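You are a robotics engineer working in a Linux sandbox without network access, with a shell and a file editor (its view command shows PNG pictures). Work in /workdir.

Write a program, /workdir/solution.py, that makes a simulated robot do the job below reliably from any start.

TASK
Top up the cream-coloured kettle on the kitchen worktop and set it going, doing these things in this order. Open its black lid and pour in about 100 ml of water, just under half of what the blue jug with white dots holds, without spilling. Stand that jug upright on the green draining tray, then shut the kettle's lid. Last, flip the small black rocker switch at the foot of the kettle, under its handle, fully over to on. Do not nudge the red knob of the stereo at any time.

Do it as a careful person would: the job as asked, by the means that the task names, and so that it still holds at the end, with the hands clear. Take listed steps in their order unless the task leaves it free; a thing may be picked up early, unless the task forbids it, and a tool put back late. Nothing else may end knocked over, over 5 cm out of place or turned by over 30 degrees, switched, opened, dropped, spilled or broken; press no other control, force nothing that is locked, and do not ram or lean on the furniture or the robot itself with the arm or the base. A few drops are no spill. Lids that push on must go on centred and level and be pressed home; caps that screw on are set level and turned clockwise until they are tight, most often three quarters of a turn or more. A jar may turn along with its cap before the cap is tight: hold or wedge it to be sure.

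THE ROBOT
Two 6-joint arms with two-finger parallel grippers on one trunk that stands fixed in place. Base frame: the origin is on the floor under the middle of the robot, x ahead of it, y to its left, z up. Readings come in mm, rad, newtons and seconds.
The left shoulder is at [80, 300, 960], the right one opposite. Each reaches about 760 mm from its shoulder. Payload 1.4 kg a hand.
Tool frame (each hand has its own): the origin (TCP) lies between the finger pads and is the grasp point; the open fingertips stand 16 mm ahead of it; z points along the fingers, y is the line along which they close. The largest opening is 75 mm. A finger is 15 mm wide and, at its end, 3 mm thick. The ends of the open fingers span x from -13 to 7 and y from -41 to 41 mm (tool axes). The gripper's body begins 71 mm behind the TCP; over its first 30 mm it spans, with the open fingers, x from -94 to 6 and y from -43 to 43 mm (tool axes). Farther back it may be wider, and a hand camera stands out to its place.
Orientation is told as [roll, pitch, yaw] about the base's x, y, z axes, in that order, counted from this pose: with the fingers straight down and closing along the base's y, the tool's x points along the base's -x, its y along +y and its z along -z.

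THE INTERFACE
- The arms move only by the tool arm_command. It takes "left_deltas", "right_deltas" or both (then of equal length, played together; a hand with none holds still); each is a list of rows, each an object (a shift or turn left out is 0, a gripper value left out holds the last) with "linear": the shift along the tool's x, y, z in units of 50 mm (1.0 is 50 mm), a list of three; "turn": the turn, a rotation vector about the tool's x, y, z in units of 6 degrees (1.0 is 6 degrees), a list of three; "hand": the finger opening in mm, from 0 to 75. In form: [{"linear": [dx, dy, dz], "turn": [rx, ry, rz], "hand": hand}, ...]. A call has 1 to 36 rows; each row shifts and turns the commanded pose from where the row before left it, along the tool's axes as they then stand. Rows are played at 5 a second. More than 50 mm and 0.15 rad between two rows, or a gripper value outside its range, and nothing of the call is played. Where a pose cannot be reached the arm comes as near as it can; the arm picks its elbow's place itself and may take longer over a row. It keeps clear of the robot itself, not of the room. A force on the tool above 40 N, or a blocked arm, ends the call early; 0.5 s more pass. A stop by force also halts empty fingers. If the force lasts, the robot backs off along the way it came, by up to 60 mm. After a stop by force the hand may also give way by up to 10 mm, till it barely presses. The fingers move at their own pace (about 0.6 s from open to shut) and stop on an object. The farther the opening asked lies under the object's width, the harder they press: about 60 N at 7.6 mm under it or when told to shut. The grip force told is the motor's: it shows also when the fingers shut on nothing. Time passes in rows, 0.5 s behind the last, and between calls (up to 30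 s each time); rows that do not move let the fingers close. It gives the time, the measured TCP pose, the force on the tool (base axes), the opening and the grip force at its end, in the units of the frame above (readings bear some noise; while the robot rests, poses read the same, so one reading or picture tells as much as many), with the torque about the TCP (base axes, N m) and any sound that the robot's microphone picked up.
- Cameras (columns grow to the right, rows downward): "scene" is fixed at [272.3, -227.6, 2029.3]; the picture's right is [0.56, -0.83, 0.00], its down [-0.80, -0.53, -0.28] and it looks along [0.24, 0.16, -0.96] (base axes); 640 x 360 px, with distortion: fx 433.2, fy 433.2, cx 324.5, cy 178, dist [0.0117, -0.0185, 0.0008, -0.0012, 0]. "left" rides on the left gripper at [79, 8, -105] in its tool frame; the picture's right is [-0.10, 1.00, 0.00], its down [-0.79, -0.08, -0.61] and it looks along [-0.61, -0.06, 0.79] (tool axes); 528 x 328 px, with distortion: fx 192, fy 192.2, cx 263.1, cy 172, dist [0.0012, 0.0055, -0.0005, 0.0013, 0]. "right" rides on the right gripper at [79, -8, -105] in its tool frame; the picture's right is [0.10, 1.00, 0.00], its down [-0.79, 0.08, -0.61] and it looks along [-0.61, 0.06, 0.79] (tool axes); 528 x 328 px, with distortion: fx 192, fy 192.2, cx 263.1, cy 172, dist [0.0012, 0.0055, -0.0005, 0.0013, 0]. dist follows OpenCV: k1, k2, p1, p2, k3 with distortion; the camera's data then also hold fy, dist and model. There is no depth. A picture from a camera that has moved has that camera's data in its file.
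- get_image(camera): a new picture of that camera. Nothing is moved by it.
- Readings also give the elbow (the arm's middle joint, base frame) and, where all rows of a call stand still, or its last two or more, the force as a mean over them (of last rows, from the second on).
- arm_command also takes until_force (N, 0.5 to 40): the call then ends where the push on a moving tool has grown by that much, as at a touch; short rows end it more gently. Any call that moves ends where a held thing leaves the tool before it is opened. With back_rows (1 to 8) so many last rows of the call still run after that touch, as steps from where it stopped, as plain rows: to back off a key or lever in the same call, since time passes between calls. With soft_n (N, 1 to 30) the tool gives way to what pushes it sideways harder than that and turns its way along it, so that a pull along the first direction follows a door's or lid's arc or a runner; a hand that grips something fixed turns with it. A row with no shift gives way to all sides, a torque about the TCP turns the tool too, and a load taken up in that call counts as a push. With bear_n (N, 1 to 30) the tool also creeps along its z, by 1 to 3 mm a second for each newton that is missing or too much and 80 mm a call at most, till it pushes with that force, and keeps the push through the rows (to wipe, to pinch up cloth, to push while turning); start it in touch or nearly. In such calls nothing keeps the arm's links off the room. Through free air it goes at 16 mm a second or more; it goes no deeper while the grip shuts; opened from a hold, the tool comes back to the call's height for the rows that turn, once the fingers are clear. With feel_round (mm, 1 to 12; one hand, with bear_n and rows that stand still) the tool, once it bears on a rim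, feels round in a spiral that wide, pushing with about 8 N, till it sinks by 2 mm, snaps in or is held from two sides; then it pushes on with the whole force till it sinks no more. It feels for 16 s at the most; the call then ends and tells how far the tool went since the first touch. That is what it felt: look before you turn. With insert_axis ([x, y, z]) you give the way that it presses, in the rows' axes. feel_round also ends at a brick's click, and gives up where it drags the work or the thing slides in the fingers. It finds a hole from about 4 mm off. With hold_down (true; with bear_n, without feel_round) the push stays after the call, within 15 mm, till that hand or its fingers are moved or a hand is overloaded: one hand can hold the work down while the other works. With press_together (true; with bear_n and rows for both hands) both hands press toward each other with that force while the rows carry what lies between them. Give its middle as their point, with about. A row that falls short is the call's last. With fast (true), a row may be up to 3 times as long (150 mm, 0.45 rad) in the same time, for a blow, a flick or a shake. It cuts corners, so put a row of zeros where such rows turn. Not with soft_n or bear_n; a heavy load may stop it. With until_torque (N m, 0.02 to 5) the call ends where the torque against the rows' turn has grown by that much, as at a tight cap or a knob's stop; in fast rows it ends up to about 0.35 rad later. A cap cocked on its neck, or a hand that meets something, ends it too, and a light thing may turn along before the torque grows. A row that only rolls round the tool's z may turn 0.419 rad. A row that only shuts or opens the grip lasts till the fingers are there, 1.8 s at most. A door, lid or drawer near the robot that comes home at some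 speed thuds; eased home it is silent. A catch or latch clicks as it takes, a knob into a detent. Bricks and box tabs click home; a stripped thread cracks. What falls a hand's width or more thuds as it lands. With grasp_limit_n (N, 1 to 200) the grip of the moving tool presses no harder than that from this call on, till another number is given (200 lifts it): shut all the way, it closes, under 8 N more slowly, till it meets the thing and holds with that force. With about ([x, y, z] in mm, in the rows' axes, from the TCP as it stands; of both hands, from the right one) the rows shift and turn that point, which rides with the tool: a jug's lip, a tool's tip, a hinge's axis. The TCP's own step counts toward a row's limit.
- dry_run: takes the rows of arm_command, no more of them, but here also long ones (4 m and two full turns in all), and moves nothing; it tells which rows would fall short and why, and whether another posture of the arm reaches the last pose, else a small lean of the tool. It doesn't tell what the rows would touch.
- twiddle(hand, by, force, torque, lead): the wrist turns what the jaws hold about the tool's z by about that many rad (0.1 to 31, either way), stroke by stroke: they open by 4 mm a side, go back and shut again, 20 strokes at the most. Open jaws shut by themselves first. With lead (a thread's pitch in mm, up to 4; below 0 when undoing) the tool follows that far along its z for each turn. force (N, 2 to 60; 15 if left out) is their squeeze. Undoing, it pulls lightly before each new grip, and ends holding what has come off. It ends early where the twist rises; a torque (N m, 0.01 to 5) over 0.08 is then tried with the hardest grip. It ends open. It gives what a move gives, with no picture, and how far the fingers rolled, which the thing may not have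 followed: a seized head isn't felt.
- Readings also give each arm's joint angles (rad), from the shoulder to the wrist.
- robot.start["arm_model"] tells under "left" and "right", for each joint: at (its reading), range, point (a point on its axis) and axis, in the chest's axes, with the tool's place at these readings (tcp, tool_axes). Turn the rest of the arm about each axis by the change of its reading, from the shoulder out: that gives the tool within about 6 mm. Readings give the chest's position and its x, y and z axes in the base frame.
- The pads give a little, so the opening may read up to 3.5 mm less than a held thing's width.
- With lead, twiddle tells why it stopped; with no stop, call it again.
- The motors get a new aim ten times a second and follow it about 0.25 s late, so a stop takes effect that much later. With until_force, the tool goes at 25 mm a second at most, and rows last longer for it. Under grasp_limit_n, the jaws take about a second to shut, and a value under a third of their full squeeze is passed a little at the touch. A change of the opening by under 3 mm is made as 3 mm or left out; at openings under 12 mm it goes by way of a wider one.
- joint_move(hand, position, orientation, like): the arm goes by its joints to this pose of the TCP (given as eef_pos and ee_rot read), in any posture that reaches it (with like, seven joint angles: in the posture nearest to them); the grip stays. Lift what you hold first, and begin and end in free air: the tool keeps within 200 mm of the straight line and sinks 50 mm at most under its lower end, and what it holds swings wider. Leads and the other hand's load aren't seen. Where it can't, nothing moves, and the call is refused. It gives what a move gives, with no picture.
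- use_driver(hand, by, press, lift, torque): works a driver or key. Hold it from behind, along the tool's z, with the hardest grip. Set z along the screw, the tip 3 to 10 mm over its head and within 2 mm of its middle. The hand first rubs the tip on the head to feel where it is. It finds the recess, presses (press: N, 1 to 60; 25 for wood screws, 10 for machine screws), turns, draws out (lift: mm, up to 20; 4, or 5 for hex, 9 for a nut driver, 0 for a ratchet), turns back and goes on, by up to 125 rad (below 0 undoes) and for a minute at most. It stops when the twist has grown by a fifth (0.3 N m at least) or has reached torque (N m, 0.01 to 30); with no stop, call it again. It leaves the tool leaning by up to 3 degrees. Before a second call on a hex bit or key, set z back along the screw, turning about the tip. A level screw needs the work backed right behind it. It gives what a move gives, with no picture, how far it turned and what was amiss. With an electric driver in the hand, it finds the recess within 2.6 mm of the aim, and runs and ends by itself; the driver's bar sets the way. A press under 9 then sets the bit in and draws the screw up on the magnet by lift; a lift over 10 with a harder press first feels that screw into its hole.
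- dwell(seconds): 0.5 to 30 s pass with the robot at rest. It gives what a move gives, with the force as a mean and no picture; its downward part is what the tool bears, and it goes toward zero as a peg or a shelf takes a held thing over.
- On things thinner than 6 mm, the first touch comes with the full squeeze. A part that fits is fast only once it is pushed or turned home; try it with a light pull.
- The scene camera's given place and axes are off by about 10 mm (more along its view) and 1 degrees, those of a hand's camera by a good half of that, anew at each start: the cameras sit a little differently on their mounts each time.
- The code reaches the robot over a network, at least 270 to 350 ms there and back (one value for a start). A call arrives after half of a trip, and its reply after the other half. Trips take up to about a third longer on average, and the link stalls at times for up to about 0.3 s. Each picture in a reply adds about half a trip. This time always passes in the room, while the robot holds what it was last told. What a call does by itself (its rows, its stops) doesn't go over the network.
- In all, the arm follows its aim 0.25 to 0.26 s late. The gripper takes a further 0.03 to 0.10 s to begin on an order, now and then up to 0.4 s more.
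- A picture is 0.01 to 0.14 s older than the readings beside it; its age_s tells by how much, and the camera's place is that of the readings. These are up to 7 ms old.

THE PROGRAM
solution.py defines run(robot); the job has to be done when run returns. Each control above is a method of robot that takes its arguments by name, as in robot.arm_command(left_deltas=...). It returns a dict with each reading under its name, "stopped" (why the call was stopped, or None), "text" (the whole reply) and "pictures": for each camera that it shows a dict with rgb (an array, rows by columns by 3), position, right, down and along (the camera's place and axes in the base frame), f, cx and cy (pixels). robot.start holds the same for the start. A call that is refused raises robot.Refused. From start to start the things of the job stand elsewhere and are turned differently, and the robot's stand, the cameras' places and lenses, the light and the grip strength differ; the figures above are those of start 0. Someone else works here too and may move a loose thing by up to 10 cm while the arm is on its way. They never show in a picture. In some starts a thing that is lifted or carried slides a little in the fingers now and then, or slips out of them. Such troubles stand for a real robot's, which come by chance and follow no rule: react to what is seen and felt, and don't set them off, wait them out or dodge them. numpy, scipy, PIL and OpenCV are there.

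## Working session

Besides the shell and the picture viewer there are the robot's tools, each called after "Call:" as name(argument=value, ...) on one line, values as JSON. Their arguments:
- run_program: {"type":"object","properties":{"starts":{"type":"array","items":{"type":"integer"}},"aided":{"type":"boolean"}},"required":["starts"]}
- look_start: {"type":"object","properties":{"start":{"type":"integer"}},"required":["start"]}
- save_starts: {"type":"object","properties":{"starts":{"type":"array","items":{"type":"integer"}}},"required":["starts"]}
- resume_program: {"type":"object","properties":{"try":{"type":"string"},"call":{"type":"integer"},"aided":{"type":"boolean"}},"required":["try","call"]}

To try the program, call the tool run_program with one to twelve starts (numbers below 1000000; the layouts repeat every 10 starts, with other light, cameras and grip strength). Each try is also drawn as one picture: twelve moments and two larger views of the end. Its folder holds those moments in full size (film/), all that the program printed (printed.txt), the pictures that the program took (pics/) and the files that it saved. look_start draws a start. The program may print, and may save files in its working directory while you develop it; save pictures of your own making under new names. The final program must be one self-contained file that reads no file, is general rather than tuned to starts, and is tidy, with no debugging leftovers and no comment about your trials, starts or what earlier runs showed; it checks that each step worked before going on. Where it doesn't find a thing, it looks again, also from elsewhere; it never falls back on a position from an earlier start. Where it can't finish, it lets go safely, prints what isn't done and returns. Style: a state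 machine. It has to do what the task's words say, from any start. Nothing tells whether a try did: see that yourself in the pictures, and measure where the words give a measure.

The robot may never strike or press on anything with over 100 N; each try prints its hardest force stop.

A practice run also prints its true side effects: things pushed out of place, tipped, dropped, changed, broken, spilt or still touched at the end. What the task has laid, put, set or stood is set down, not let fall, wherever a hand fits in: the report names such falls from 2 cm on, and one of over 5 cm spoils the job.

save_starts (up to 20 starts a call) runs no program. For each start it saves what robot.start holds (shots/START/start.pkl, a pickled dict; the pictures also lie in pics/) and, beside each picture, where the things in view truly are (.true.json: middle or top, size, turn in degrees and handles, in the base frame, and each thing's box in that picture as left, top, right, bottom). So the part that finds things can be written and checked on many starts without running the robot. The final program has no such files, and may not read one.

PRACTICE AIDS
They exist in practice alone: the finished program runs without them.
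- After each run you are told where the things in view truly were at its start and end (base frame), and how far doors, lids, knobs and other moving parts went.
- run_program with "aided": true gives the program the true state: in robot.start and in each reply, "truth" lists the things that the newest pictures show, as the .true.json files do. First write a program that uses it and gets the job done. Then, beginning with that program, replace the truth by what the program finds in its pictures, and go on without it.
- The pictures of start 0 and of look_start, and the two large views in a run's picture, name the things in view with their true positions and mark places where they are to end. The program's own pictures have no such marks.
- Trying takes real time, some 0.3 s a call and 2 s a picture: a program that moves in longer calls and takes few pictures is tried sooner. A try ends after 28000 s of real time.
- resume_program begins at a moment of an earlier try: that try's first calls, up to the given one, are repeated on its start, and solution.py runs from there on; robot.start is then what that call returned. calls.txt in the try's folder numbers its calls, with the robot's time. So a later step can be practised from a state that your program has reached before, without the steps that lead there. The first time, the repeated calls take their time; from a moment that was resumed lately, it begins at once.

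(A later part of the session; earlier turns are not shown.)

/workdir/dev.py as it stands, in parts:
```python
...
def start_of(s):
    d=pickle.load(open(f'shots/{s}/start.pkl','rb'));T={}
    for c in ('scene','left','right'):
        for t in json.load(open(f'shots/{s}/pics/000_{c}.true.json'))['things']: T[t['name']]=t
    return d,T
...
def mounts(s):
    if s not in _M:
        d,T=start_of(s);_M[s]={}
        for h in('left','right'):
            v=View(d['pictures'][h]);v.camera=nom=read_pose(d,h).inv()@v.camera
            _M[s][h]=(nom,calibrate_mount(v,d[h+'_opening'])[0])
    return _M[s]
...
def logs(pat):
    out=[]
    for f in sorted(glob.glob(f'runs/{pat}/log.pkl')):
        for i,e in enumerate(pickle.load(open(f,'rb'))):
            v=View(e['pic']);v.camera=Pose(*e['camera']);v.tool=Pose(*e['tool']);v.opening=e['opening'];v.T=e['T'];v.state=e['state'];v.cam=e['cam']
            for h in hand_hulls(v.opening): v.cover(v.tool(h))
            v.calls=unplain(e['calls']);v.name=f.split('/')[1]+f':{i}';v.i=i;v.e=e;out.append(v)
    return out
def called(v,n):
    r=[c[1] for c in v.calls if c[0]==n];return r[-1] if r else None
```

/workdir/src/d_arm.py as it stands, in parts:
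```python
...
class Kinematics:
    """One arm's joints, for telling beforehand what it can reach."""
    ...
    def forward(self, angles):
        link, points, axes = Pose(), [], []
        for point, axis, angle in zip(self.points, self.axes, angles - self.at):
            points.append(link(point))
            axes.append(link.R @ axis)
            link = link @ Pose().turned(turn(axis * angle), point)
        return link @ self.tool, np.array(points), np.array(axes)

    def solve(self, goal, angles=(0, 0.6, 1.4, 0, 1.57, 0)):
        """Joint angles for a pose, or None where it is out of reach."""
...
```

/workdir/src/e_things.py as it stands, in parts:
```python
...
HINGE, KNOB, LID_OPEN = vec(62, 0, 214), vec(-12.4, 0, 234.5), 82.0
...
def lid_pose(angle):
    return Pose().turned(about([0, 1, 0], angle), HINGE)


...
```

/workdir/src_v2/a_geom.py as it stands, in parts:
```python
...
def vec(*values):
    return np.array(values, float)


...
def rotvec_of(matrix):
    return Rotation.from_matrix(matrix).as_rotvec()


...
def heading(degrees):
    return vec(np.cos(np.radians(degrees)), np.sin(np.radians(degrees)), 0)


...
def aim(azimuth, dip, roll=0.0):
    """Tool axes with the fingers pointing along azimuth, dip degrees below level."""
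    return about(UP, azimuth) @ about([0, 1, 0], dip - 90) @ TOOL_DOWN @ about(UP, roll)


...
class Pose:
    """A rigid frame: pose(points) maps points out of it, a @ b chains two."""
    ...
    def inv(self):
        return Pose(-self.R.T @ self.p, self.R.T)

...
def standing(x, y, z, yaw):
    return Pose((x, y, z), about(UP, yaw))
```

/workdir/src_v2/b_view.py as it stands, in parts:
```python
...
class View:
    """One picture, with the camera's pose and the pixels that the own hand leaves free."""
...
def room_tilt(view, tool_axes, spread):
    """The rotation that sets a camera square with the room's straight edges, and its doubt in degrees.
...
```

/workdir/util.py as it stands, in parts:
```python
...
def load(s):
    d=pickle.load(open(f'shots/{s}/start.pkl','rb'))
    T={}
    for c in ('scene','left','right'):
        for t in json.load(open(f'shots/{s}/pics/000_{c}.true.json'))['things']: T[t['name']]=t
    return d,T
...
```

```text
truly, at the end (base frame, mm): kettle lid middle [611.0, 67.0, 1102.0], turned to 81.8 degrees (shut 0.0, open 82.0); coffee bean jug middle [484.0, 8.0, 952.0], turned -177.0 degrees; kettle middle [610.0, 89.0, 944.0], turned -90.0 degrees; draining tray middle [685.0, -338.0, 842.0], turned -58.0 degrees; stereo power knob middle [727.0, 255.0, 1020.0], turned to 0.0 degrees (shut 0.0, open 70.0); kettle base middle [610.0, 120.0, 841.0], turned -90.0 degrees; stereo tuning knob middle [727.0, 65.0, 1020.0], turned to 0.0 degrees (shut 0.0, open 270.0); far cassette flap middle [731.0, 95.0, 911.0], turned to -0.0 degrees (shut 0.0, open 38.0); stereo volume knob middle [727.0, 160.0, 1020.0], turned to 0.0 degrees (shut 0.0, open 240.0); middle kitchen drawer middle [657.0, 60.0, 725.0], slid to 0.0 (shut 0.0, open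 343.0); near cassette flap middle [731.0, 225.0, 911.0], turned to -0.0 degrees (shut 0.0, open 38.0); honey jar lid middle [560.0, 380.0, 936.0], turned -120.0 degrees; honey jar middle [560.0, 380.0, 883.0], turned -120.0 degrees; stereo middle [869.0, 160.0, 998.0], turned -90.0 degrees
truly, parts that move: kettle lid turns from 0 (shut) to 82 (open) degrees: -0 at the start, -0 to 82 on the way, 81.8 at the end; kettle switch turns from 0 (shut) to 14 (open) degrees: -0 at the start, -0 to -0 on the way, 0 at the end; stereo power knob turns from 0 (shut) to 70 (open) degrees: 0 at the start, 0 to 0 on the way, 0 at the end; far kitchen drawer slides from 0 (shut) to 343 (open) mm: 0 at the start, 0 to 0 on the way, 0 at the end; near kitchen drawer slides from 0 (shut) to 343 (open) mm: 0 at the start, 0 to 0 on the way, 0 at the end; near cassette flap turns from 0 (shut) to 38 (open) degrees: -0 at the start, -0 to -0 on the way, -0 at the end; stereo volume knob turns from 0 (shut) to 240 (open) degrees: 0 at the start, 0 to 0 on the way, 0 at the end; stereo tuning knob turns from 0 (shut) to 270 (open) degrees: 0 at the start, 0 to 0 on the way, 0 at the end
In pour: the left hand does not get where it should.
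While clearing out: the left hand does not get where it should.
While clearing out: the left hand does not get where it should.
While clearing out: the left hand does not get where it should.
In find_kettle: the kettle is not seen.
While clearing out: the left hand does not get where it should.
While clearing out: the left hand does not get where it should.
While clearing out: the left hand does not get where it should.
In find_kettle: the kettle is not seen.
While clearing out: the left hand does not get where it should.
While clearing out: the left hand does not get where it should.
While clearing out: the left hand does not get where it should.
In find_kettle: the kettle is not seen.
While clearing out: the left hand does not get where it should.
While clearing out: the left hand does not get where it should.
While clearing out: the left hand does not get where it should.
In find_kettle: the kettle is not seen.
While clearing out: the left hand does not get where it should.
While clearing out: the left hand does not get where it should.
While clearing out: the left hand does not get where it should.
In find_kettle: the kettle is not seen.
While clearing out: the left hand does not get where it should.
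While clearing out: the left hand does not get where it should.
While clearing out: the left hand does not get where it should.
In find_kettle: the kettle is not seen.
While clearing out: the left hand does not get where it should.
While clearing out: the left hand does not get where it should.
While clearing out: the left hand does not get where it should.
In find_kettle: the kettle is not seen.
While clearing out: the left hand does not get where it should.
While clearing out: the left hand does not get where it should.
While clearing out: the left hand does not get where it should.
Not done: pour in the water; stand the jug on the tray; shut the lid; switch the kettle on.

start 11: the program ran to its end; ended at 418 s after 229 calls; force stops 0; side effects: bean jug tipped; spilled 165 ml or g; bean jug was dropped, not set down; something was spilt; picture: runs/021_start11/film.png
truly, at the start (base frame, mm): kettle lid middle [611.0, 217.0, 1045.0], turned to -0.0 degrees (shut 0.0, open 82.0); coffee bean jug middle [676.0, 40.0, 875.0], turned 180.0 degrees; kettle middle [610.0, 189.0, 944.0], turned -90.0 degrees; draining tray middle [705.0, -217.0, 842.0], turned 106.0 degrees; kettle switch middle [513.0, 165.0, 868.0], turned to -0.0 degrees (shut 0.0, open 14.0); stereo power knob middle [727.0, 355.0, 1020.0], turned to 0.0 degrees (shut 0.0, open 70.0); kettle base middle [610.0, 220.0, 841.0], turned -90.0 degrees; honey jar middle [560.0, 480.0, 883.0], turned -120.0 degrees; honey jar lid middle [560.0, 480.0, 936.0], turned -120.0 degrees; far kitchen drawer middle [657.0, -260.0, 725.0], slid to 0.0 (shut 0.0, open 343.0); low crate middle [585.0, 570.0, 915.0], turned -90.0 degrees; near cassette flap middle [731.0, 325.0, 911.0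], turned to -0.0 degrees (shut 0.0, open 38.0); middle kitchen drawer middle [657.0, 160.0, 725.0], slid to 0.0 (shut 0.0, open 343.0); far cassette flap middle [731.0, 195.0, 911.0], turned to -0.0 degrees (shut 0.0, open 38.0); stereo volume knob middle [727.0, 260.0, 1020.0], turned to 0.0 degrees (shut 0.0, open 240.0); stereo tuning knob middle [727.0, 165.0, 1020.0], turned to 0.0 degrees (shut 0.0, open 270.0)
truly, at the end (base frame, mm): kettle lid middle [610.0, 167.0, 1102.0], turned to 82.0 degrees (shut 0.0, open 82.0); kettle middle [610.0, 189.0, 944.0], turned -90.0 degrees; draining tray middle [705.0, -217.0, 842.0], turned 106.0 degrees; kettle switch middle [513.0, 165.0, 868.0], turned to 0.0 degrees (shut 0.0, open 14.0); stereo power knob middle [727.0, 355.0, 1020.0], turned to 0.0 degrees (shut 0.0, open 70.0); kettle base middle [610.0, 220.0, 841.0], turned -90.0 degrees; stereo tuning knob middle [727.0, 165.0, 1020.0], turned to 0.0 degrees (shut 0.0, open 270.0); far cassette flap middle [731.0, 195.0, 911.0], turned to -0.0 degrees (shut 0.0, open 38.0); middle kitchen drawer middle [657.0, 160.0, 725.0], slid to 0.0 (shut 0.0, open 343.0); stereo volume knob middle [727.0, 260.0, 1020.0], turned to 0.0 degrees (shut 0.0, open 240.0); near cassette flap middle [731.0, 325.0, 911.0], turned to -0.0 degrees (shut 0.0, open 38.0); honey jar lid middle [560.0, 480.0, 936.0], turned -120.0 degrees; honey jar middle [560.0, 480.0, 883.0], turned -120.0 degrees
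truly, parts that move: kettle lid turns from 0 (shut) to 82 (open) degrees: -0 at the start, -0 to 82 on the way, 82 at the end; kettle switch turns from 0 (shut) to 14 (open) degrees: -0 at the start, -0 to -0 on the way, 0 at the end; stereo power knob turns from 0 (shut) to 70 (open) degrees: 0 at the start, 0 to 0 on the way, 0 at the end; far kitchen drawer slides from 0 (shut) to 343 (open) mm: 0 at the start, 0 to 0 on the way, 0 at the end; near cassette flap turns from 0 (shut) to 38 (open) degrees: -0 at the start, -0 to -0 on the way, -0 at the end; middle kitchen drawer slides from 0 (shut) to 343 (open) mm: 0 at the start, 0 to 0 on the way, 0 at the end; far cassette flap turns from 0 (shut) to 38 (open) degrees: -0 at the start, -0 to -0 on the way, -0 at the end; stereo volume knob turns from 0 (shut) to 240 (open) degrees: 0 at the start, 0 to 0 on the way, 0 at the end
In pour: the left hand does not get where it should.
While clearing out: the left hand does not get where it should.
While clearing out: the left hand does not get where it should.
While clearing out: the left hand does not get where it should.
In find_jug: the jug or the tray is not seen.
While clearing out: the left hand does not get where it should.
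While clearing out: the left hand does not get where it should.
While clearing out: the left hand does not get where it should.
In find_jug: the jug or the tray is not seen.
While clearing out: the left hand does not get where it should.
While clearing out: the left hand does not get where it should.
While clearing out: the left hand does not get where it should.
In find_jug: the jug or the tray is not seen.
While clearing out: the left hand does not get where it should.
While clearing out: the left hand does not get where it should.
While clearing out: the left hand does not get where it should.
In find_jug: the jug or the tray is not seen.
While clearing out: the left hand does not get where it should.
While clearing out: the left hand does not get where it should.
While clearing out: the left hand does not get where it should.
In find_jug: the jug or the tray is not seen.
While clearing out: the left hand does not get where it should.
While clearing out: the left hand does not get where it should.
While clearing out: the left hand does not get where it should.
In find_jug: the jug or the tray is not seen.
While clearing out: the left hand does not get where it should.
While clearing out: the left hand does not get where it should.
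While clearing out: the left hand does not get where it should.
In find_jug: the jug or the tray is not seen.
While clearing out: the left hand does not get where it should.
While clearing out: the left hand does not get where it should.
While clearing out: the left hand does not get where it should.
Not done: pour in the water; stand the jug on the tray; shut the lid; switch the kettle on.
```

```bash
cd /workdir && sed -n '/== pour/,/== find_kettle/p' runs/021_start0/log.txt | cut -c1-190 | head -42
```

```text
== pour #68 t=136.7
    move l #69 [ 396.4  -86.4 1024.2] err [0.3 2.8 1.6] [-0.6  0.4 -0.3] trim [0. 0. 0.] lag 3 F [-2.1, 6.4, -1.1]
  look13 left #70 t=140.9 at [ 397.6  -82.6 1025.9] flex [ 0.9  1.  -5.2] open 74.9
   find_jug (P([541.4 -87.  840. ] yaw -176.0 tilt 0.0), 0.83)  TRUE [542.4 -80.4] z 830.0 yaw -176.0 tilt 0
    move l #72 [427.8 -95.  899.8] err [ 1.4 -0.5  7.3] [-1.  -0.2  0. ] trim [0. 0. 0.] lag 7 F [-0.5, 2.0, 2.4]
    move l #73 [427.8 -95.  899.8] err [ 0.9  0.4 -0.5] [ 0.1 -0.  -0.1] trim [-1.1  0.4 -5.8] lag 6 F [-0.4, 0.4, 2.4]
  look14 left #74 t=146.7 at [429.9 -94.6 899. ] flex [ 0.9 -0.1 -5.4] open 39.9
   find_kettle (P([607.4 116.5 837.4] yaw -90.0 tilt 0.0), 0.76)  TRUE [610.  120.3] z 846.0 yaw -90.0 tilt 0
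   find_jug (P([537.6 -84.8 834.6] yaw -175.6 tilt 0.0), 0.74)  TRUE [542.4 -80.4] z 830.0 yaw -176.0 tilt 0
    move l #75 [447.9 -91.6 893.1] err [-3.4  0.9 -2.4] [ 0.5 -0.3  0.1] trim [-1.   0.4 -5.6] lag 4 F [-4.5, 4.5, 2.6]
    move l #76 [447.9 -91.6 893.1] err [-1.   1.3 -4.5] [0.5 0.3 0.1] trim [ 1.6 -0.3 -3.7] lag 3 F [-0.5, 2.2, 0.0]
    move l #77 [447.9 -91.6 893.1] err [ 0.1 -1.4 -2. ] [ 0.2  0.1 -0.2] trim [ 2.4 -1.3 -0. ] lag 3 F [-0.4, 0.2, 0.0]
    move l #78 [475.8 -89.5 891.6] err [ 1.  -1.5  4.1] [-0.8 -0.4 -0.1] trim [ 2.2 -1.2 -0. ] lag 4 F [-5.5, 5.7, 3.4]
    move l #79 [475.8 -89.5 891.6] err [ 0.7 -1.   2.8] [-0.5 -0.2 -0.1] trim [ 1.4  0.  -3.4] lag 6 F [-1.3, 1.3, 1.7]
    move l #80 [475.8 -89.5 891.6] err [ 0.6 -0.3  0.3] [ 0.1  0.2 -0. ] trim [ 0.8  0.9 -5.6] lag 6 F [-0.2, -0.1, 1.0]
   shut 11.2 60.1
    move l #82 [475.8 -89.5 921.6] err [0.6 0.2 4.2] [-0.1  0.  -0.1] trim [ 0.7  0.8 -5.1] lag 16 F [-2.7, 3.8, -0.6]
  look15 left #83 t=161.8 at [477.7 -89.  925.8] flex [ 1.4  0.1 -5.2] open 10.8
   find_held_jug (P([499.5 -86.8 847.4] yaw -175.9 tilt 24.6), 0.52)  TRUE [526.4 -82.4] z 828.0 yaw -176.0 tilt 26
   TEXT 84 ['left hand out of reach, approached as far as the arm can: row 7 (row 7: joint 4 at its end (1 is at the shoulder); short by 10.0 mm and 0.07 rad)']
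   TROUBLE the left hand does not get where it should
  look16 left #85 t=164.8 at [471.4 -68.2 977.5] flex [ 1.1 -0.3 -5.3] open 10.8
   find_held_jug (P([519.4 -60.1 902.1] yaw -174.4 tilt 10.4), 0.22)  TRUE [515.4 -61. ] z 881.0 yaw -175.0 tilt 27
   TEXT 86 ['left hand out of reach, approached as far as the arm can: row 2 (row 2: joint 4 at its end (1 is at the shoulder); short by 5.0 mm and 0.052 rad)']
    move l #86 [485.1 -89.  926.7] err [-14.5  20.7  48. ] [-1.8 10.   1.4] trim [0. 0. 0.] lag 24 F [-0.8, 2.9, 0.5]
   TEXT 87 ['left hand out of reach, approached as far as the arm can: row 2 (row 2: joint 4 at its end (1 is at the shoulder); short by 6.0 mm and 0.035 rad)']
    move l #87 [485.1 -89.  924.7] err [-13.9  20.4  46. ] [-1.4 10.2  1.5] trim [0. 0. 0.] lag 24 F [-1.8, 4.0, -0.6]
  look17 left #88 t=168.1 at [472.7 -68.3 970.6] flex [ 1.  -0.3 -5.4] open 10.8
   find_held_jug (P([520.9 -59.  895.4] yaw -174.3 tilt 10.1), 0.22)  TRUE [515.4 -62. ] z 874.0 yaw -175.0 tilt 27
   TEXT 89 ['left hand out of reach, approached as far as the arm can: row 3 (row 3: joint 4 at its end (1 is at the shoulder); short by 5.0 mm and 0.017 rad)']
  look18 left #90 t=170.2 at [475.2 -72.  969.5] flex [ 1.3 -0.3 -5.3] open 10.8
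   find_held_jug (P([493.9 -69.7 884.9] yaw -175.1 tilt 20.5), 0.41)  TRUE [517.4 -66. ] z 873.0 yaw -175.0 tilt 27
   TEXT 91 ['left hand out of reach, approached as far as the arm can: row 3 (row 3: joint 4 at its end (1 is at the shoulder); short by 3.0 mm and 0.052 rad)']
  look19 left #92 t=172.5 at [477.7 -73.8 968.9] flex [ 1.3 -0.4 -5.3] open 10.8
   find_held_jug (P([496.9 -70.8 883.6] yaw -175.1 tilt 20.8), 0.38)  TRUE [520.4 -68.4] z 873.0 yaw -176.0 tilt 26
   TEXT 93 ['left hand out of reach, approached as far as the arm can: row 2 (row 2: joint 4 at its end (1 is at the shoulder); short by 3.0 mm and 0.035 rad)']
    move r #95 [ 330. -370. 1050.] err [ 0.5 -0.9  1.7] [-0.1 -0.2  0.2] trim [0. 0. 0.] lag 2 F [-0.6, -0.9, 1.3]
== find_kettle #95 t=177.3
```

```bash
cd /workdir && for d in runs/019* runs/020* runs/021_start{0,1,2,3,4,5,6,7,8,9,10,11}; do echo "$d"; awk '/^==/{st=$2} /find_jug \(/{fj=$0} /   shut/{sh=$0; if(st!~/lid|switch/){n=1; sub(/.*P\(\[/,"",fj); sub(/ tilt 0.0\)/,"",fj);sub(/tilt 0$/,"",fj); printf "  %s %s | %s", st, sh, fj; } } n==1&&/find_held_jug/{x=$0; sub(/.*P\(\[/,"",x); sub(/.*yaw [-0-9.]* tilt /,"",x); printf " -> true tilt %s", x; n=0; print ""} n==1&&/^==/{print "";n=0}' $d/log.txt | tr -s ' ' | cut -c1-170; done
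```

```text
runs/019_start0
 free_handle shut 13.3 8.0 | 693.1 -60.7 845.4] yaw -180.0, 0.68) TRUE [698.5 -60. ] z 830.0 yaw 180.0 
 fetch_jug shut 10.8 59.9 | 693. -45.9 844.8] yaw -150.8, 0.67) TRUE [699.3 -48.4] z 830.0 yaw -149.0 -> true tilt 1
 pour shut 10.8 60.4 | 533.5 -80.6 833.8] yaw -175.4, 0.48) TRUE [539.4 -76. ] z 830.0 yaw -175.0 -> true tilt 3
 stand_jug shut 10.8 60.3 | 536. -71. 842.8] yaw -176.0, 0.71) TRUE [541.4 -74.6] z 830.0 yaw -174.0 -> true tilt 1
runs/020_start0
 free_handle shut 13.6 7.0 | 693. -61.1 845.4] yaw 179.9, 0.66) TRUE [698.5 -60. ] z 830.0 yaw 180.0 
 fetch_jug shut 11.5 60.4 | 692.3 -43. 844.9] yaw -151.2, 0.70) TRUE [699.5 -44.7] z 830.0 yaw -137.0 -> true tilt 1
runs/021_start0
 free_handle shut 13.3 7.2 | 693.1 -62.2 845.3] yaw 179.8, 0.69) TRUE [698.5 -60. ] z 830.0 yaw 180.0 
 fetch_jug shut 10.8 59.9 | 692.5 -43.7 844.9] yaw -149.7, 0.65) TRUE [697.4 -46.1] z 830.0 yaw -145.0 -> true tilt 1
 pour shut 11.2 60.1 | 537.6 -84.8 834.6] yaw -175.6, 0.74) TRUE [542.4 -80.4] z 830.0 yaw -176.0 -> true tilt 26
runs/021_start1
 free_handle shut 13.2 6.7 | 697.1 42.9 843.3] yaw 179.0, 0.62) TRUE [698.5 40. ] z 830.0 yaw 180.0 
 fetch_jug shut 0.0 45.9 | 687.8 67.7 842.7] yaw -153.0, 0.67) TRUE [692.2 61.6] z 830.0 yaw -136.0 
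runs/021_start2
 free_handle shut 14.6 4.8 | 701. 39.6 829.1] yaw 179.9, 0.72) TRUE [698.5 40. ] z 830.0 yaw 180.0 
 fetch_jug shut 11.2 59.0 | 697.3 60.1 829.6] yaw -151.0, 0.69) TRUE [699.2 59.5] z 830.0 yaw -140.0 -> true tilt 1
 pour shut 11.2 59.4 | 542. 21.6 836.2] yaw -176.0, 0.69) TRUE [546.4 22. ] z 830.0 yaw -175.0 -> true tilt 23
runs/021_start3
 free_handle shut 13.3 5.9 | 699.7 -111. 837. ] yaw 179.4, 0.56) TRUE [ 698.5 -110. ] z 830.0 yaw 180.0 
 fetch_jug shut 11.2 59.9 | 694.3 -96.2 835.6] yaw -158.4, 0.68) TRUE [695.9 -98.7] z 830.0 yaw -147.0 -> true tilt 1
 pour shut 10.8 60.0 | 541.9 -132.6 835.9] yaw -175.0, 0.76) TRUE [ 541.4 -131. ] z 830.0 yaw -175.0 -> true tilt 4
runs/021_start4
 fetch_jug shut 0.0 38.6 | 703.6 -12. 823.3] yaw -143.2, 0.64) TRUE [698.5 -10. ] z 830.0 yaw 180.0 
 free_handle shut 13.3 5.0 | 706.3 -11.7 822.8] yaw 179.6, 0.65) TRUE [698.5 -10. ] z 830.0 yaw 180.0 
 fetch_jug shut 11.1 50.4 | 704. 4.1 824.1] yaw -153.2, 0.67) TRUE [700.1 2.9] z 830.0 yaw -148.0 -> true tilt 1
 pour shut 11.1 50.1 | 548.8 -22.8 832.1] yaw -178.0, 0.77) TRUE [547.4 -25.6] z 830.0 yaw -174.0 -> true tilt 19
runs/021_start5
 free_handle shut 0.0 0.0 | 702.9 -11.7 827.4] yaw -145.4, 0.46) TRUE [698.5 -10. ] z 830.0 yaw 180.0 
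 free_handle shut 0.0 7.9 | 703.2 -11.9 826.8] yaw -147.4, 0.45) TRUE [698.5 -10. ] z 830.0 yaw 180.0 
 free_handle shut 0.0 10.4 | 703.5 -12.3 827.2] yaw -148.5, 0.45) TRUE [698.5 -10. ] z 830.0 yaw 180.0 
 free_handle shut 13.7 8.4 | 700.9 -14.4 828.3] yaw 179.7, 0.62) TRUE [698.5 -10. ] z 830.0 yaw 180.0 
 fetch_jug shut 11.0 54.7 | 702. 9.1 827. ] yaw -151.3, 0.69) TRUE [702.7 12.9] z 830.0 yaw -142.0 -> true tilt 1
 pour shut 11.0 55.5 | 540.5 3.6 839. ] yaw -176.0, 0.74) TRUE [542.4 1.4] z 830.0 yaw -174.0 -> true tilt 24
runs/021_start6
 fetch_jug shut 0.0 46.1 | 738.2 -87.8 830. ] yaw 178.8, 0.74) TRUE [735.5 -87.8] z 830.0 yaw -150.0 
 fetch_jug shut 0.0 45.1 | 738.1 -87.4 829.5] yaw 179.4, 0.74) TRUE [735.5 -87.8] z 830.0 yaw -150.0 
runs/021_start7
 fetch_jug shut 10.6 52.3 | 743.6 -50.3 850.3] yaw -179.2, 0.67) TRUE [748.5 -60. ] z 830.0 yaw 180.0 -> true tilt 1
 fetch_jug shut 0.0 40.0 | 751.6 -49.6 850.6] yaw -145.6, 0.46) TRUE [753.5 -54.8] z 830.0 yaw -177.0 
runs/021_start8
 free_handle shut 14.8 5.2 | 696. 38.4 850.9] yaw 179.7, 0.60) TRUE [698.5 40. ] z 830.0 yaw 180.0 
 fetch_jug shut 11.0 50.5 | 690.7 61. 849.9] yaw -152.3, 0.70) TRUE [696.7 61.1] z 830.0 yaw -138.0 -> true tilt 1
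 pour shut 11.0 51.0 | 555.3 41.5 823.5] yaw -176.0, 0.71) TRUE [547.2 38.5] z 830.0 yaw -171.0 -> true tilt 12
runs/021_start9
 fetch_jug shut 0.0 43.6 | 700.7 -9.7 832.7] yaw -147.8, 0.51) TRUE [698.5 -10. ] z 830.0 yaw 180.0 
 free_handle shut 13.1 10.0 | 701.7 -8.2 833. ] yaw 179.0, 0.51) TRUE [698.5 -10. ] z 830.0 yaw 180.0 
 fetch_jug shut 11.2 57.1 | 697.1 15. 833.1] yaw -151.9, 0.65) TRUE [699.2 11.5] z 830.0 yaw -140.0 -> true tilt 1
 pour shut 11.0 57.2 | 557.4 -24.2 834.5] yaw -175.1, 0.50) TRUE [546.4 -27.6] z 830.0 yaw -174.0 -> true tilt 4
 pour shut 11.4 56.3 | 555.3 -23.1 834.8] yaw -177.4, 0.50) TRUE [545.4 -25. ] z 830.0 yaw -175.0 -> true tilt 0
 stand_jug shut 10.7 57.2 | 541. -26.4 835. ] yaw -176.0, 0.63) TRUE [539.5 -28.2] z 830.0 yaw -178.0 -> true tilt 3
runs/021_start10
 free_handle shut 13.4 6.6 | 694.2 -61.7 843.6] yaw 180.0, 0.64) TRUE [698.5 -60. ] z 830.0 yaw 180.0 
 fetch_jug shut 10.6 60.2 | 691.5 -43.9 843.6] yaw -151.2, 0.70) TRUE [697.2 -46.8] z 830.0 yaw -144.0 -> true tilt 0
 pour shut 10.8 60.1 | 539.4 -83.4 833.9] yaw -176.0, 0.82) TRUE [545.4 -78. ] z 830.0 yaw -175.0 -> true tilt 24
runs/021_start11
 free_handle shut 13.2 9.2 | 694.8 41.7 843.5] yaw -179.9, 0.57) TRUE [698.5 40. ] z 830.0 yaw 180.0 
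 fetch_jug shut 10.9 60.2 | 695.6 64.7 842.8] yaw -152.3, 0.66) TRUE [701.2 59.2] z 830.0 yaw -144.0 -> true tilt 1
 pour shut 11.4 59.9 | 543.9 17.8 838.3] yaw -177.9, 0.44) TRUE [543.4 21. ] z 830.0 yaw -175.0 -> true tilt 14
```

```bash
cd /workdir && sed -n '/== open_lid/,/== find_jug/p' runs/021_start3/log.txt | cut -c1-175 | awk '/== find_jug/{exit} {print}' | sed -n '1,22p'; echo ...; for s in 0 1 2 3 4 5 6 7 8 9 10 11; do echo "S$s" $(awk '/== find_jug/{exit} /find_angle/{gsub(/[(),]/,"");printf "[%d %.2f T%s] ",$2,$3,$5} /  shut/{printf "shut%s ",$2} /TROUBLE/{printf "! "} /out of reach/{printf "OOR "}' runs/021_start$s/log.txt); done
```

```text
== open_lid #4 t=8.8
    move l #5 [ 426.6   83.  1067.4] err [-0.9  4.3 -1.1] [0.2 0.1 0.5] trim [0. 0. 0.] lag 5 F [-5.2, 3.0, -5.2]
  look1 left #6 t=12.0 at [ 425.9   86.7 1066.6] flex [-2.9 -0.   1.1] open 74.9
   find_kettle (P([613.4  68.7 835.1] yaw -89.5 tilt 0.0), 0.91)  TRUE [610.   70.3] z 846.0 yaw -90.0 tilt 0
   find_angle (-2.00, 0.58)  TRUE -0.0
    move l #8 [ 550.3   91.3 1091.2] err [-4.4  1.2  0.2] [-0.   0.3  0. ] trim [0. 0. 0.] lag 5 F [-1.7, 0.6, 2.0]
    move l #9 [ 550.3   91.3 1091.2] err [-0.6  0.4 -1.1] [-0.   0.3  0. ] trim [ 3.5 -0.9 -0.2] lag 4 F [-4.5, 2.0, -1.6]
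  look2 left #10 t=18.6 at [ 550.5   91.7 1090.5] flex [-1.9  1.1  1.3] open 55.1
   find_kettle (P([611.9  74.4 838.3] yaw -90.1 tilt 0.0), 0.86)  TRUE [610.   70.3] z 846.0 yaw -90.0 tilt 0
    move l #11 [ 581.8   91.8 1083.6] err [-0.8  0.6 -0.6] [-0.1  0.2 -0.2] trim [ 3.1 -0.8 -0.1] lag 4 F [-4.9, 1.1, -1.5]
    move l #12 [ 609.9   86.8 1074.3] err [-0.2  0.3 -0.8] [-0.2  0.1 -0. ] trim [ 2.9 -0.8 -0.1] lag 3 F [-5.1, 2.4, -1.6]
   shut 23.0 20.4
   TEXT 14 ['left hand out of reach, approached as far as the arm can: row 16 (row 16: the arm is stretched; short by 5.0 mm and 0.035 rad)']
   TROUBLE the left hand does not get where it should
   TEXT 15 ['heard: click']
    move l #16 [ 320.  340. 1050.] err [-7.1  1.8 19.8] [ 2.7 -0.7  1.1] trim [0. 0. 0.] lag 21 F [-0.6, -2.1, -0.8]
    move r #17 [ 330. -370. 1050.] err [ 0.1 -0.6 -0.2] [ 0.2  0.1 -0.2] trim [0. 0. 0.] lag 1 F [2.0, 0.5, 1.4]
== find_kettle #17 t=38.9
    move l #18 [ 370.  170. 1070.] err [-8.8  4.3  7.8] [2.5 1.1 0.9] trim [0. 0. 0.] lag 12 F [0.4, 0.7, 0.5]
  look3 left #19 t=41.3 at [ 361.2  174.2 1078.2] flex [-2.5 -0.2  1.6] open 49.0
   find_kettle (P([612.6  66.7 832.7] yaw -90.6 tilt 0.0), 0.94)  TRUE [610.   70.3] z 846.0 yaw -90.0 tilt 0
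== open_lid #19 t=41.3
...
S0 [-3 0.64 T-0.0] shut22.8 [85 0.79 T82.0]
S1 [-2 0.56 T-0.0] shut22.4 [81 0.65 T82.0]
S2 [-2 0.56 T-0.0] shut23.1 [83 0.76 T82.0]
S3 [-2 0.58 T-0.0] shut23.0 OOR ! [-2 0.54 T-0.0] shut23.0 OOR ! [-2 0.53 T-0.0] shut23.0 OOR ! [-2 0.53 T-0.0] shut23.0 OOR [-1 0.53 T-0.0] ! [-2 0.58 T-0.0] shut22.3 OOR [-2 0.52 T-0.0] ! [-2 0.52 T-0.0] shut22.7 [82 0.66 T81.7]
S4 [-2 0.56 T-0.0] shut21.5 [83 0.69 T82.0]
S5 [-2 0.58 T-0.0] shut23.2 [82 0.63 T82.0]
S6 [-2 0.59 T-0.0] shut23.0 [-2 0.59 T-0.0] ! [-2 0.59 T-0.0] shut22.6 [83 0.64 T82.0]
S7 [-2 0.59 T-0.0] shut22.7 OOR ! [-1 0.59 T-0.0] shut23.0 OOR [0 0.63 T-0.0] ! [-2 0.61 T-0.0] shut22.7 [84 0.77 T82.0]
S8 [-1 0.56 T-0.0] shut23.2 [84 0.64 T82.0]
S9 [-3 0.54 T-0.0] shut23.0 [84 0.74 T82.0]
S10 [-1 0.57 T-0.0] shut23.0 [81 0.56 T82.0]
S11 [-2 0.55 T-0.0] shut23.1 [82 0.67 T82.0]
```

```bash
cd /workdir && grep -h "out of reach" runs/021_start{3,7}/log.txt | cut -c1-200 | head -8; sed -n '/== open_lid/,/TROUBLE/p' runs/021_start6/log.txt | cut -c1-175 | awk '/== find_jug/{exit} {print}' | sed -n '9,21p'; cat > t23.py <<'E'
from dev import *
exec(open('src/g_job.py').read())
d,T=start_of(0);K=Kinematics(d,'left')
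print(np.degrees(K.limits).round())
def q_of(p):
    for seed in ((0,.6,1.4,0,1.57,0),(-.8,.4,1.8,-.6,2.2,0),(.8,.4,1.8,-.6,1,0)):
        q=K.solve(p,seed)
        if q is not None:return q
def m(p):
    q=q_of(p)
    if q is None:return ' X  '
    mm=np.degrees(np.minimum(q-K.limits[:,0],K.limits[:,1]-q));return f'{mm.min():2.0f}j{mm.argmin()}'
for az,dip in((80,18),(90,18),(90,10),(85,10),(95,12),(100,15),(80,8)):
  print(az,dip)
  for kx,ky in((610,70),(610,220),(660,120)):
    k=standing(kx,ky,840,-90)
    print('   ',kx,ky,*[m(k@lid_pose(a)@Pose(KNOB+[0,-2,1.5],aim(az,dip))) for a in(0,20,40,60,82)], np.degrees(q_of(k@lid_pose(60)@Pose(KNOB+[0,-2,1.5],aim(az,dip))) if q_of(k@lid_pose(60)@Pose(KNOB+[0,-2,1.5],aim(az,dip))) is not None else 0).round())
E
python3 t23.py
```

```text
   TEXT 14 ['left hand out of reach, approached as far as the arm can: row 16 (row 16: the arm is stretched; short by 5.0 mm and 0.035 rad)']
   TEXT 32 ['left hand out of reach, approached as far as the arm can: row 16 (row 16: the arm is stretched; short by 5.0 mm and 0.035 rad)']
   TEXT 51 ['left hand out of reach, approached as far as the arm can: row 17 (row 17: the arm is stretched; short by 4.0 mm and 0.035 rad)']
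   TEXT 69 ['left hand out of reach, approached as far as the arm can: row 18 (row 18: the arm is stretched; short by 3.0 mm and 0.035 rad)']
   TEXT 90 ['left hand out of reach, approached as far as the arm can: row 18 (row 18: the arm is stretched; short by 4.0 mm and 0.035 rad)']
   TEXT 193 ['left hand out of reach, approached as far as the arm can: row 8 (row 8: joint 4 at its end (1 is at the shoulder); short by 9.0 mm and 0.017 rad)']
   TEXT 195 ['left hand out of reach, approached as far as the arm can: row 2 (row 2: joint 4 at its end (1 is at the shoulder); short by 12.0 mm and 0.017 rad)']
   TEXT 197 ['left hand out of reach, approached as far as the arm can: row 2 (row 2: joint 4 at its end (1 is at the shoulder); short by 12.0 mm and 0.017 rad)']
   find_kettle (P([621.3 124.  812.3] yaw -89.8 tilt 0.0), 0.85)  TRUE [610.  120.3] z 846.0 yaw -90.0 tilt 0
    move l #11 [ 591.2  141.3 1057.6] err [-0.5 -0.2  0.7] [ 0.1  0.  -0.1] trim [ 3.2 -0.5  1.7] lag 4 F [-8.4, 3.2, -3.4]
    move l #12 [ 619.3  136.4 1048.3] err [-1.4 -0.2  1.9] [ 0.1 -0.1 -0.1] trim [ 2.9 -0.5  1.5] lag 4 F [-6.0, 1.9, -1.8]
   shut 23.0 21.2
    move l #14 [ 619.6   51.9 1103.3] err [-1.8 -1.3  9.8] [-0.8 -0.4 -1. ] trim [ 1.1 -0.2  0.6] lag 10 F [4.6, -4.3, 3.7]
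   TEXT 15 ['heard: click']
    move l #16 [ 493.2   13.8 1131.8] err [  3.2  -2.3 -11.1] [ 1.   0.8 -0.3] trim [ 0.2 -0.   0.1] lag 12 F [-1.1, 4.2, -2.7]
    move l #17 [ 436.3  139.  1047.3] err [ 0.4 -0.5 -2.3] [ 1.   0.5 -0.2] trim [ 0. -0.  0.] lag 2 F [3.6, -3.1, 2.3]
  look3 left #19 t=41.6 at [ 436.8  138.1 1045.2] flex [ 3.7 -3.9 -0.7] open 74.6
   find_kettle (P([618.2 128.7 819.1] yaw -89.2 tilt 0.0), 0.94)  TRUE [610.5 119.3] z 846.0 yaw -89.0 tilt 0
   find_angle (-2.00, 0.59)  TRUE -0.0
   TROUBLE the lid is not open
== open_lid #23 t=50.0
[[-148.  173.]
 [ -88.  118.]
 [   2.  175.]
 [ -88.   88.]
 [   2.  178.]
 [-118.  118.]]
80 18
    610 70 73j4 62j4 44j2  X    X   0.0
    610 220 80j2 79j3 66j4 53j4 42j4 [ 25.  24.  74.  13. 125. -51.]
    660 120 70j2 54j2 33j2  X    X   0.0
90 18
    610 70 61j4 51j4 41j4 32j4 26j4 [ 41.  50.  38.  18. 146. -48.]
    610 220 79j4 67j4 56j4 46j4 38j5 [ 27.  24.  82.  -4. 132. -53.]
    660 120 67j2 54j2 40j2 29j2 26j2 [ 34.  54.  31.  18. 139. -51.]
90 10
    610 70 59j4 52j4 45j4 39j4 34j4 [ 41.  40.  60.  -3. 139. -55.]
    610 220 71j2 70j4 61j4 54j4 37j5 [ 25.  20.  92. -16. 124. -57.]
    660 120 68j4 60j4 53j4 47j4 37j5 [ 33.  43.  55.  -2. 131. -56.]
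85 10
    610 70 66j4 58j4 50j4 43j4 36j4 [ 40.  40.  56.   7. 135. -51.]
    610 220 71j2 76j4 67j4 58j4 40j5 [ 25.  19.  89.  -7. 120. -55.]
    660 120 74j4 66j4 58j4 49j2 41j5 [ 32.  44.  51.   7. 128. -54.]
95 12
    610 70 54j4 46j4 39j4 34j4 31j4 [ 41.  43.  59.  -9. 144. -57.]
    610 220 72j4 63j4 55j4 49j4 34j5 [ 27.  22.  92. -22. 129. -58.]
    660 120 62j4 54j4 47j4 41j4 33j5 [ 34.  46.  54.  -8. 137. -58.]
100 15
    610 70 48j4 39j4 32j4 28j4 25j5 [ 42.  47.  55. -14. 150. -60.]
    610 220 66j4 56j4 48j4 42j4 30j5 [ 28.  25.  90. -27. 136. -59.]
    660 120 56j4 47j4 40j4 36j4 28j5 [ 35.  50.  50. -11. 142. -60.]
80 8
    610 70 70j3 65j4 57j4 48j4 40j4 [ 39.  39.  56.  12. 130. -50.]
    610 220 67j3 76j2 74j4 63j5 42j5 [ 23.  18.  87.  -1. 115. -55.]
    660 120 73j3 73j2 60j2 48j2 36j2 [ 31.  42.  50.  13. 122. -53.]
```

```bash
cd /workdir && for s in 0 1 2 3 4 5 6 7 8 9 10 11; do awk -v s=$s '/== find_jug/{exit} /find_kettle \(/{k=$0;sub(/.*P\(\[/,"",k);sub(/\].*/,"",k);pk=ck;ck=k} /look/{f=$0;sub(/.*flex/,"",f);sub(/open.*/,"",f)} /  shut/{n=1;next} n==1&&/OOR|reach/{n=0} n==1&&/move/{x=$0;sub(/.*err/,"",x);sub(/trim.*lag/,"lag",x);print "S" s, "front",pk,"| near",ck,"| flex",f, "| end",x;n=0}' runs/021_start$s/log.txt | tr -s ' '; done; grep -A22 "== shut_lid" runs/021_start9/log.txt | cut -c1-170 | grep -v look
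```

```text
S0 front 613.5 113.1 832.9 | near 615.4 115.9 835.3 | flex [ 1.1 0.7 -6.4] | end [-2.1 -2.7 0.1] [-0.7 0.5 -0.7] lag 4 F [-7.9, 5.8, -1.4]
S1 front 614.1 219.2 832.8 | near 615.1 217.4 833.9 | flex [-1.4 0.3 -1.5] | end [ 2.4 0.9 -3.4] [-1. 0.3 -0.5] lag 4 F [-3.0, 2.1, -1.6]
S2 front 613.9 217.3 835.8 | near 610.1 218.4 839.7 | flex [ 0.5 1.5 -2.8] | end [-3. -2. -1.9] [-0.6 0.7 -0.1] lag 5 F [-5.8, 2.1, -1.3]
S3 front 606.1 68.3 834.4 | near 608.1 73.7 838.1 | flex [-1.9 1.3 1.2] | end [ 5.4 0.4 -3.4] [-2.1 0.1 -1.1] lag 5 F [-0.5, 1.9, -1.2]
S4 front 616.2 169.6 830. | near 616.3 169.5 830.2 | flex [ 0.8 -0. -0.7] | end [ 0.6 -3.3 1.7] [-0.9 0.3 -1.6] lag 3 F [-0.2, -0.3, 2.2]
S5 front 612.8 169.2 835.9 | near 609.4 173.8 841. | flex [-0.7 1.6 1.4] | end [ 0.8 -3.3 -3.5] [-1.5 0.4 -1.3] lag 5 F [-4.8, 3.7, -3.4]
S6 front 618.7 129.7 818.7 | near 621.3 124. 812.3 | flex [ 2.3 -4.3 -0.6] | end [-1.8 -1.3 9.8] [-0.8 -0.4 -1. ] lag 10 F [4.6, -4.3, 3.7]
S6 front 619.3 129.8 818.5 | near 621.7 124.2 812.4 | flex [ 2.3 -4.3 -0.6] | end [-0.7 -5.3 10.5] [-2. -0.9 -1.7] lag 12 F [-5.5, 3.3, -1.0]
S7 front 661.3 118.7 840.9 | near 657.5 120.9 847.4 | flex [-0.6 3.7 3.3] | end [ 0. -2.4 15.3] [-2.1 -2.3 -1.1] lag 18 F [1.8, -2.6, 1.5]
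S8 front 618.1 224. 823.9 | near 618.9 222.4 821.3 | flex [ 1.2 -2.7 0.5] | end [-0.9 -0.5 5.1] [ 0.3 0.7 -0.7] lag 5 F [-4.0, 2.3, 0.7]
S9 front 613.5 170.8 826.6 | near 615.1 173.5 827.6 | flex [-0.9 -0.8 0.8] | end [ 2.2 -0.5 -0.1] [-1.3 0.2 -1.3] lag 2 F [-4.2, 3.0, -2.5]
S10 front 615.3 115. 833.2 | near 612.5 118.4 835.1 | flex [ 1. 0.5 -6.5] | end [-2.5 -3.1 0.4] [-0.7 0.4 -1. ] lag 5 F [-3.6, 0.5, -0.4]
S11 front 613.2 219.7 831.3 | near 611.9 219.3 833.9 | flex [-1.5 -0. -1.6] | end [ 2.3 -2. -1.9] [-1.5 0.1 -0.9] lag 3 F [-0.2, -0.4, 0.8]
== shut_lid #208 t=431.5
    move l #209 [ 433.6  183.5 1062.5] err [-8.7  2.4 -1.4] [-0.6  0.1 -0.1] trim [0. 0. 0.] lag 9 F [-3.6, 2.1, -3.0]
   find_kettle (P([614.6 170.5 827.2] yaw -90.2 tilt 0.0), 0.90)  TRUE [610.  170.3] z 846.0 yaw -90.0 tilt 0
   find_angle (84.00, 0.76)  TRUE 81.8
    move l #213 [ 551.4   78.9 1131.4] err [-8.6  1.6  4.7] [-0.7 -0.5  0.2] trim [0. 0. 0.] lag 10 F [-1.8, 2.1, -1.5]
    move l #214 [ 551.4   78.9 1131.4] err [-0.7  0.1  1.8] [-0.3 -0.5  0.3] trim [ 6.8 -1.3 -3.7] lag 10 F [-3.3, 1.9, -0.9]
   find_kettle (P([625.6 172.6 824.4] yaw -91.5 tilt 0.0), 0.84)  TRUE [610.  170.3] z 846.0 yaw -90.0 tilt 0
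    move l #216 [ 593.3   91.5 1121.3] err [-0.9 -0.7  2.5] [-0.4 -0.2  0.4] trim [ 5.6 -1.  -3.1] lag 9 F [-5.7, 3.1, -2.4]
    move l #217 [ 593.3   91.5 1121.3] err [ 0.6 -0.6  4.3] [-0.3 -0.6  0. ] trim [ 6.3 -0.4 -5. ] lag 11 F [0.5, -0.9, 2.5]
    move l #218 [ 593.3   91.5 1121.3] err [ 1.1 -0.  -1.8] [ 0.3  0.1 -0.2] trim [ 5.9  0.1 -8.4] lag 8 F [-1.6, 1.6, -0.1]
    move l #219 [ 593.3   91.5 1121.3] err [ 1.  -0.3 -1.9] [ 0.3  0.2 -0.2] trim [ 5.   0.1 -7. ] lag 6 F [-3.4, 2.6, -1.0]
    move l #220 [ 593.3   91.5 1121.3] err [ 1.1 -0.  -2. ] [ 0.2  0.2 -0.2] trim [ 4.2  0.4 -5.4] lag 5 F [1.0, 0.0, 0.0]
    move l #221 [ 621.6   99.3 1115.1] err [-2.1  0.4  2. ] [-0.5 -0.3  0.1] trim [ 3.9  0.3 -5. ] lag 9 F [-8.3, 5.3, -2.1]
    move l #222 [ 621.6   99.3 1115.1] err [ 0.4 -1.3  1.6] [-0.3 -0.2  0.1] trim [ 5.5  0.  -6.6] lag 10 F [-8.3, 7.4, -3.5]
   shut 22.6 21.2
   TEXT 224 ['heard: click']
    move l #224 [ 623.9  185.4 1059.1] err [-0.5 -0.2  5. ] [ 0.8 -0.6 -0.1] trim [ 1.9  0.  -2.2] lag 8 F [1.3, -0.4, 2.9]
    move l #226 [ 498.1  211.8 1100.4] err [ 0.8 -0.8  2.3] [-0.3 -1.3  0.1] trim [ 0.3  0.  -0.4] lag 3 F [2.6, -1.8, 1.0]
    move l #227 [ 440.6  187.6 1059.4] err [-1.9  1.9 -0.5] [-0.7 -1.1  0. ] trim [ 0.2  0.  -0.2] lag 3 F [-1.3, 1.9, -0.4]
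   find_kettle (P([616.9 171.1 826.8] yaw -92.6 tilt 0.0), 0.88)  TRUE [613.1 171.3] z 846.0 yaw -92.0 tilt 0
```

```bash
cd /workdir && cat > t24.py <<'E'
from dev import *
import sys
D=[]
for s in range(12):
    d,_=start_of(s);KK={h:Kinematics(d,h) for h in('left','right')};q={h:KK[h].at for h in KK}
    for v in logs(f'021_start{s}'):
        nom=mounts(s)[v.cam][0];read=View(v.e['pic']).camera@nom.inv()
        a=KK[v.cam].solve(read,q[v.cam])
        if a is None:a=KK[v.cam].solve(read)
        if a is None:continue
        q[v.cam]=a
        Q,sd=room_tilt(v,v.tool.R,vec(1.5,1.5,1.5))
        if sd>.6 or np.linalg.norm(rotvec_of(Q))>.03:continue
        rot=rotvec_of(Q@v.tool.R@read.R.T);pos=None;what=''
        for fn,name,off in(('find_kettle','kettle',31.3),('find_jug','coffee bean jug',22.5)):
            r=called(v,fn);t=v.T.get(name)
            if r and r[1]>.6 and t and t['tilt']==0 and pos is None:
                c=vec(*t['centre'])-off*heading(t['yaw']);c[2]=830 if name=='kettle' else t['foot_top_z'][0]
                pos=v.tool.p+(c-r[0].p)-read.p;what=name[0];rng=np.linalg.norm(c-v.camera.p)
                if np.linalg.norm(pos)>45:pos=None
        D.append(dict(s=s,h=v.cam,q=a,read=(read.p,read.R),rot=rot,pos=pos,what=what,state=v.state,i=v.i,sd=sd,held=bool(called(v,'find_held_jug')),rng=rng if pos is not None else 0))
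pickle.dump(D,open('/tmp/D.pkl','wb'));print(len(D))
E
time python3 t24.py
cat > t25.py <<'E'
from dev import *
D=pickle.load(open('/tmp/D.pkl','rb'))
d,_=start_of(0);KK={h:Kinematics(d,h) for h in('left','right')}
def jac(e):
    t,P,A=KK[e['h']].forward(e['q']);J=np.vstack([np.cross(A,t.p-P).T,A.T])
    return J*np.r_[[np.pi/180]*3,[1]*3][:,None],t,P,A   # mm & deg per deg
for model in('joints','joints+tool','joints+base'):
  allr=[];allp=[]
  for s in range(12):
    for h in('left','right'):
        E=[e for e in D if e['s']==s and e['h']==h and not e['held']]
        if len(E)<5:continue
        rows=[];y=[];w=[];kind=[]
        for e in E:
            J,t,P,A=jac(e)
            if 'tool' in model:
                J=np.c_[J,np.vstack([np.cross(t.R.T[:2],t.p-P[5]).T*np.pi/180,t.R[:,:2]])]
            if 'base' in model:J=np.c_[J,np.eye(6)[:,:3]*3]
            rows+=list(J[3:]);y+=list(np.degrees(e['rot']));w+=[1/.4]*3;kind+=[0]*3
            if e['pos'] is not None:rows+=list(J[:3]);y+=list(e['pos']);w+=[1/2.5]*3;kind+=[1]*3
        A_,y,w,kind=map(np.array,(rows,y,w,kind));n=A_.shape[1]
        x=np.linalg.solve((A_*w[:,None]**2).T@A_+np.eye(n)/9,(A_*w[:,None]**2).T@y);r=y-A_@x
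        allr+=list(r[kind==0]);allp+=list(r[kind==1])
        if model!='joints+base':print(model,s,h[0],len(E),x.round(1),'rms %.2f deg %.1f mm'%(r[kind==0].std(),np.sqrt((r[kind==1]**2).mean()))) if s<8 and (model=='joints' or h=='left') else 0
  print(model,'ALL',np.std(allr),np.std(allp),np.reshape(allp,(-1,3)).mean(0),np.reshape(allp,(-1,3)).std(0))
E
python3 t25.py
```

```text
729
joints 0 l 27 [-0.8 -0.7  1.3  0.  -1.6  6. ] rms 0.19 deg 2.3 mm
joints 0 r 7 [ 0.4  2.3 -2.3  3.1  1.7 -2. ] rms 0.14 deg 2.7 mm
joints 1 l 18 [ 0.5 -0.7  1.2 -0.3  1.5  1.5] rms 0.14 deg 0.8 mm
joints 1 r 27 [-0.6  1.6 -1.5  2.9 -0.2  1.4] rms 0.21 deg 2.0 mm
joints 2 l 21 [-0.9  0.3  0.2  1.1 -1.4  2.2] rms 0.23 deg 1.5 mm
joints 2 r 27 [-0.1 -1.2  1.3 -1.3 -0.9  2.1] rms 0.30 deg 4.0 mm
joints 3 l 27 [ 1.2  0.5  0.1  0.8  3.1 -0.5] rms 0.23 deg 1.5 mm
joints 3 r 13 [ 0.2  0.3  0.1  0.6  0.5 -1.2] rms 0.25 deg 3.0 mm
joints 4 l 21 [-0.1 -1.   1.1 -0.3 -1.   0.6] rms 0.21 deg 1.9 mm
joints 4 r 26 [ 0.1 -3.   3.4 -3.3 -1.3  1.3] rms 0.35 deg 5.0 mm
joints 5 l 22 [ 0.6  0.5  0.3  0.9  1.6 -1.1] rms 0.19 deg 1.7 mm
joints 5 r 28 [ 1.  -1.3  1.5 -1.6  1.2 -0.5] rms 0.32 deg 3.2 mm
joints 6 l 20 [ 0.7 -4.1  3.4 -3.6 -2.5  0.5] rms 0.32 deg 1.9 mm
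joints 6 r 16 [ 0.2 -1.5  2.2 -1.4  0.4 -1.2] rms 0.20 deg 3.2 mm
joints 7 l 21 [ 0.1  1.9 -1.3  2.9  0.6 -3.1] rms 0.14 deg 1.4 mm
joints 7 r 14 [-1.2  2.5 -2.3  4.3 -0.9 -1.7] rms 0.24 deg 5.7 mm
joints ALL 0.26213291833410485 2.7260470091412388 [-0.47  0.01 -0.17] [2.39 2.79 2.94]
joints+tool 0 l 27 [-0.8 -0.6  1.3  0.1 -1.5  6.   0.1 -0.1] rms 0.19 deg 2.3 mm
joints+tool 1 l 18 [ 0.6 -0.8  1.3 -0.6  1.8  1.5  0.2  0.3] rms 0.13 deg 0.8 mm
joints+tool 2 l 21 [-0.9  0.4  0.   1.5 -1.1  2.2  0.4 -0.3] rms 0.23 deg 1.5 mm
joints+tool 3 l 27 [ 1.1  0.7 -0.4  1.9  2.4 -0.2 -0.4 -1.1] rms 0.20 deg 1.3 mm
joints+tool 4 l 21 [-0.1 -1.   1.  -0.1 -1.   0.6  0.1 -0.2] rms 0.21 deg 1.9 mm
joints+tool 5 l 22 [ 0.6  0.6 -0.   1.6  1.1 -0.9 -0.3 -0.8] rms 0.17 deg 1.5 mm
joints+tool 6 l 20 [ 0.7 -4.8  4.6 -6.2 -2.8 -0.  -0.9  1.9] rms 0.22 deg 1.9 mm
joints+tool 7 l 21 [ 0.2  1.8 -1.1  2.4  1.6 -3.1  0.8  0.7] rms 0.12 deg 1.4 mm
joints+tool ALL 0.24226308073846656 2.699480680537661 [-0.47  0.04 -0.15] [2.37 2.75 2.92]
joints+base ALL 0.24890093855262568 2.0514117597366255 [-0.01  0.   -0.01] [2.04 2.24 1.86]
real	0m57.094s
user	0m55.511s
sys	0m1.653s
```

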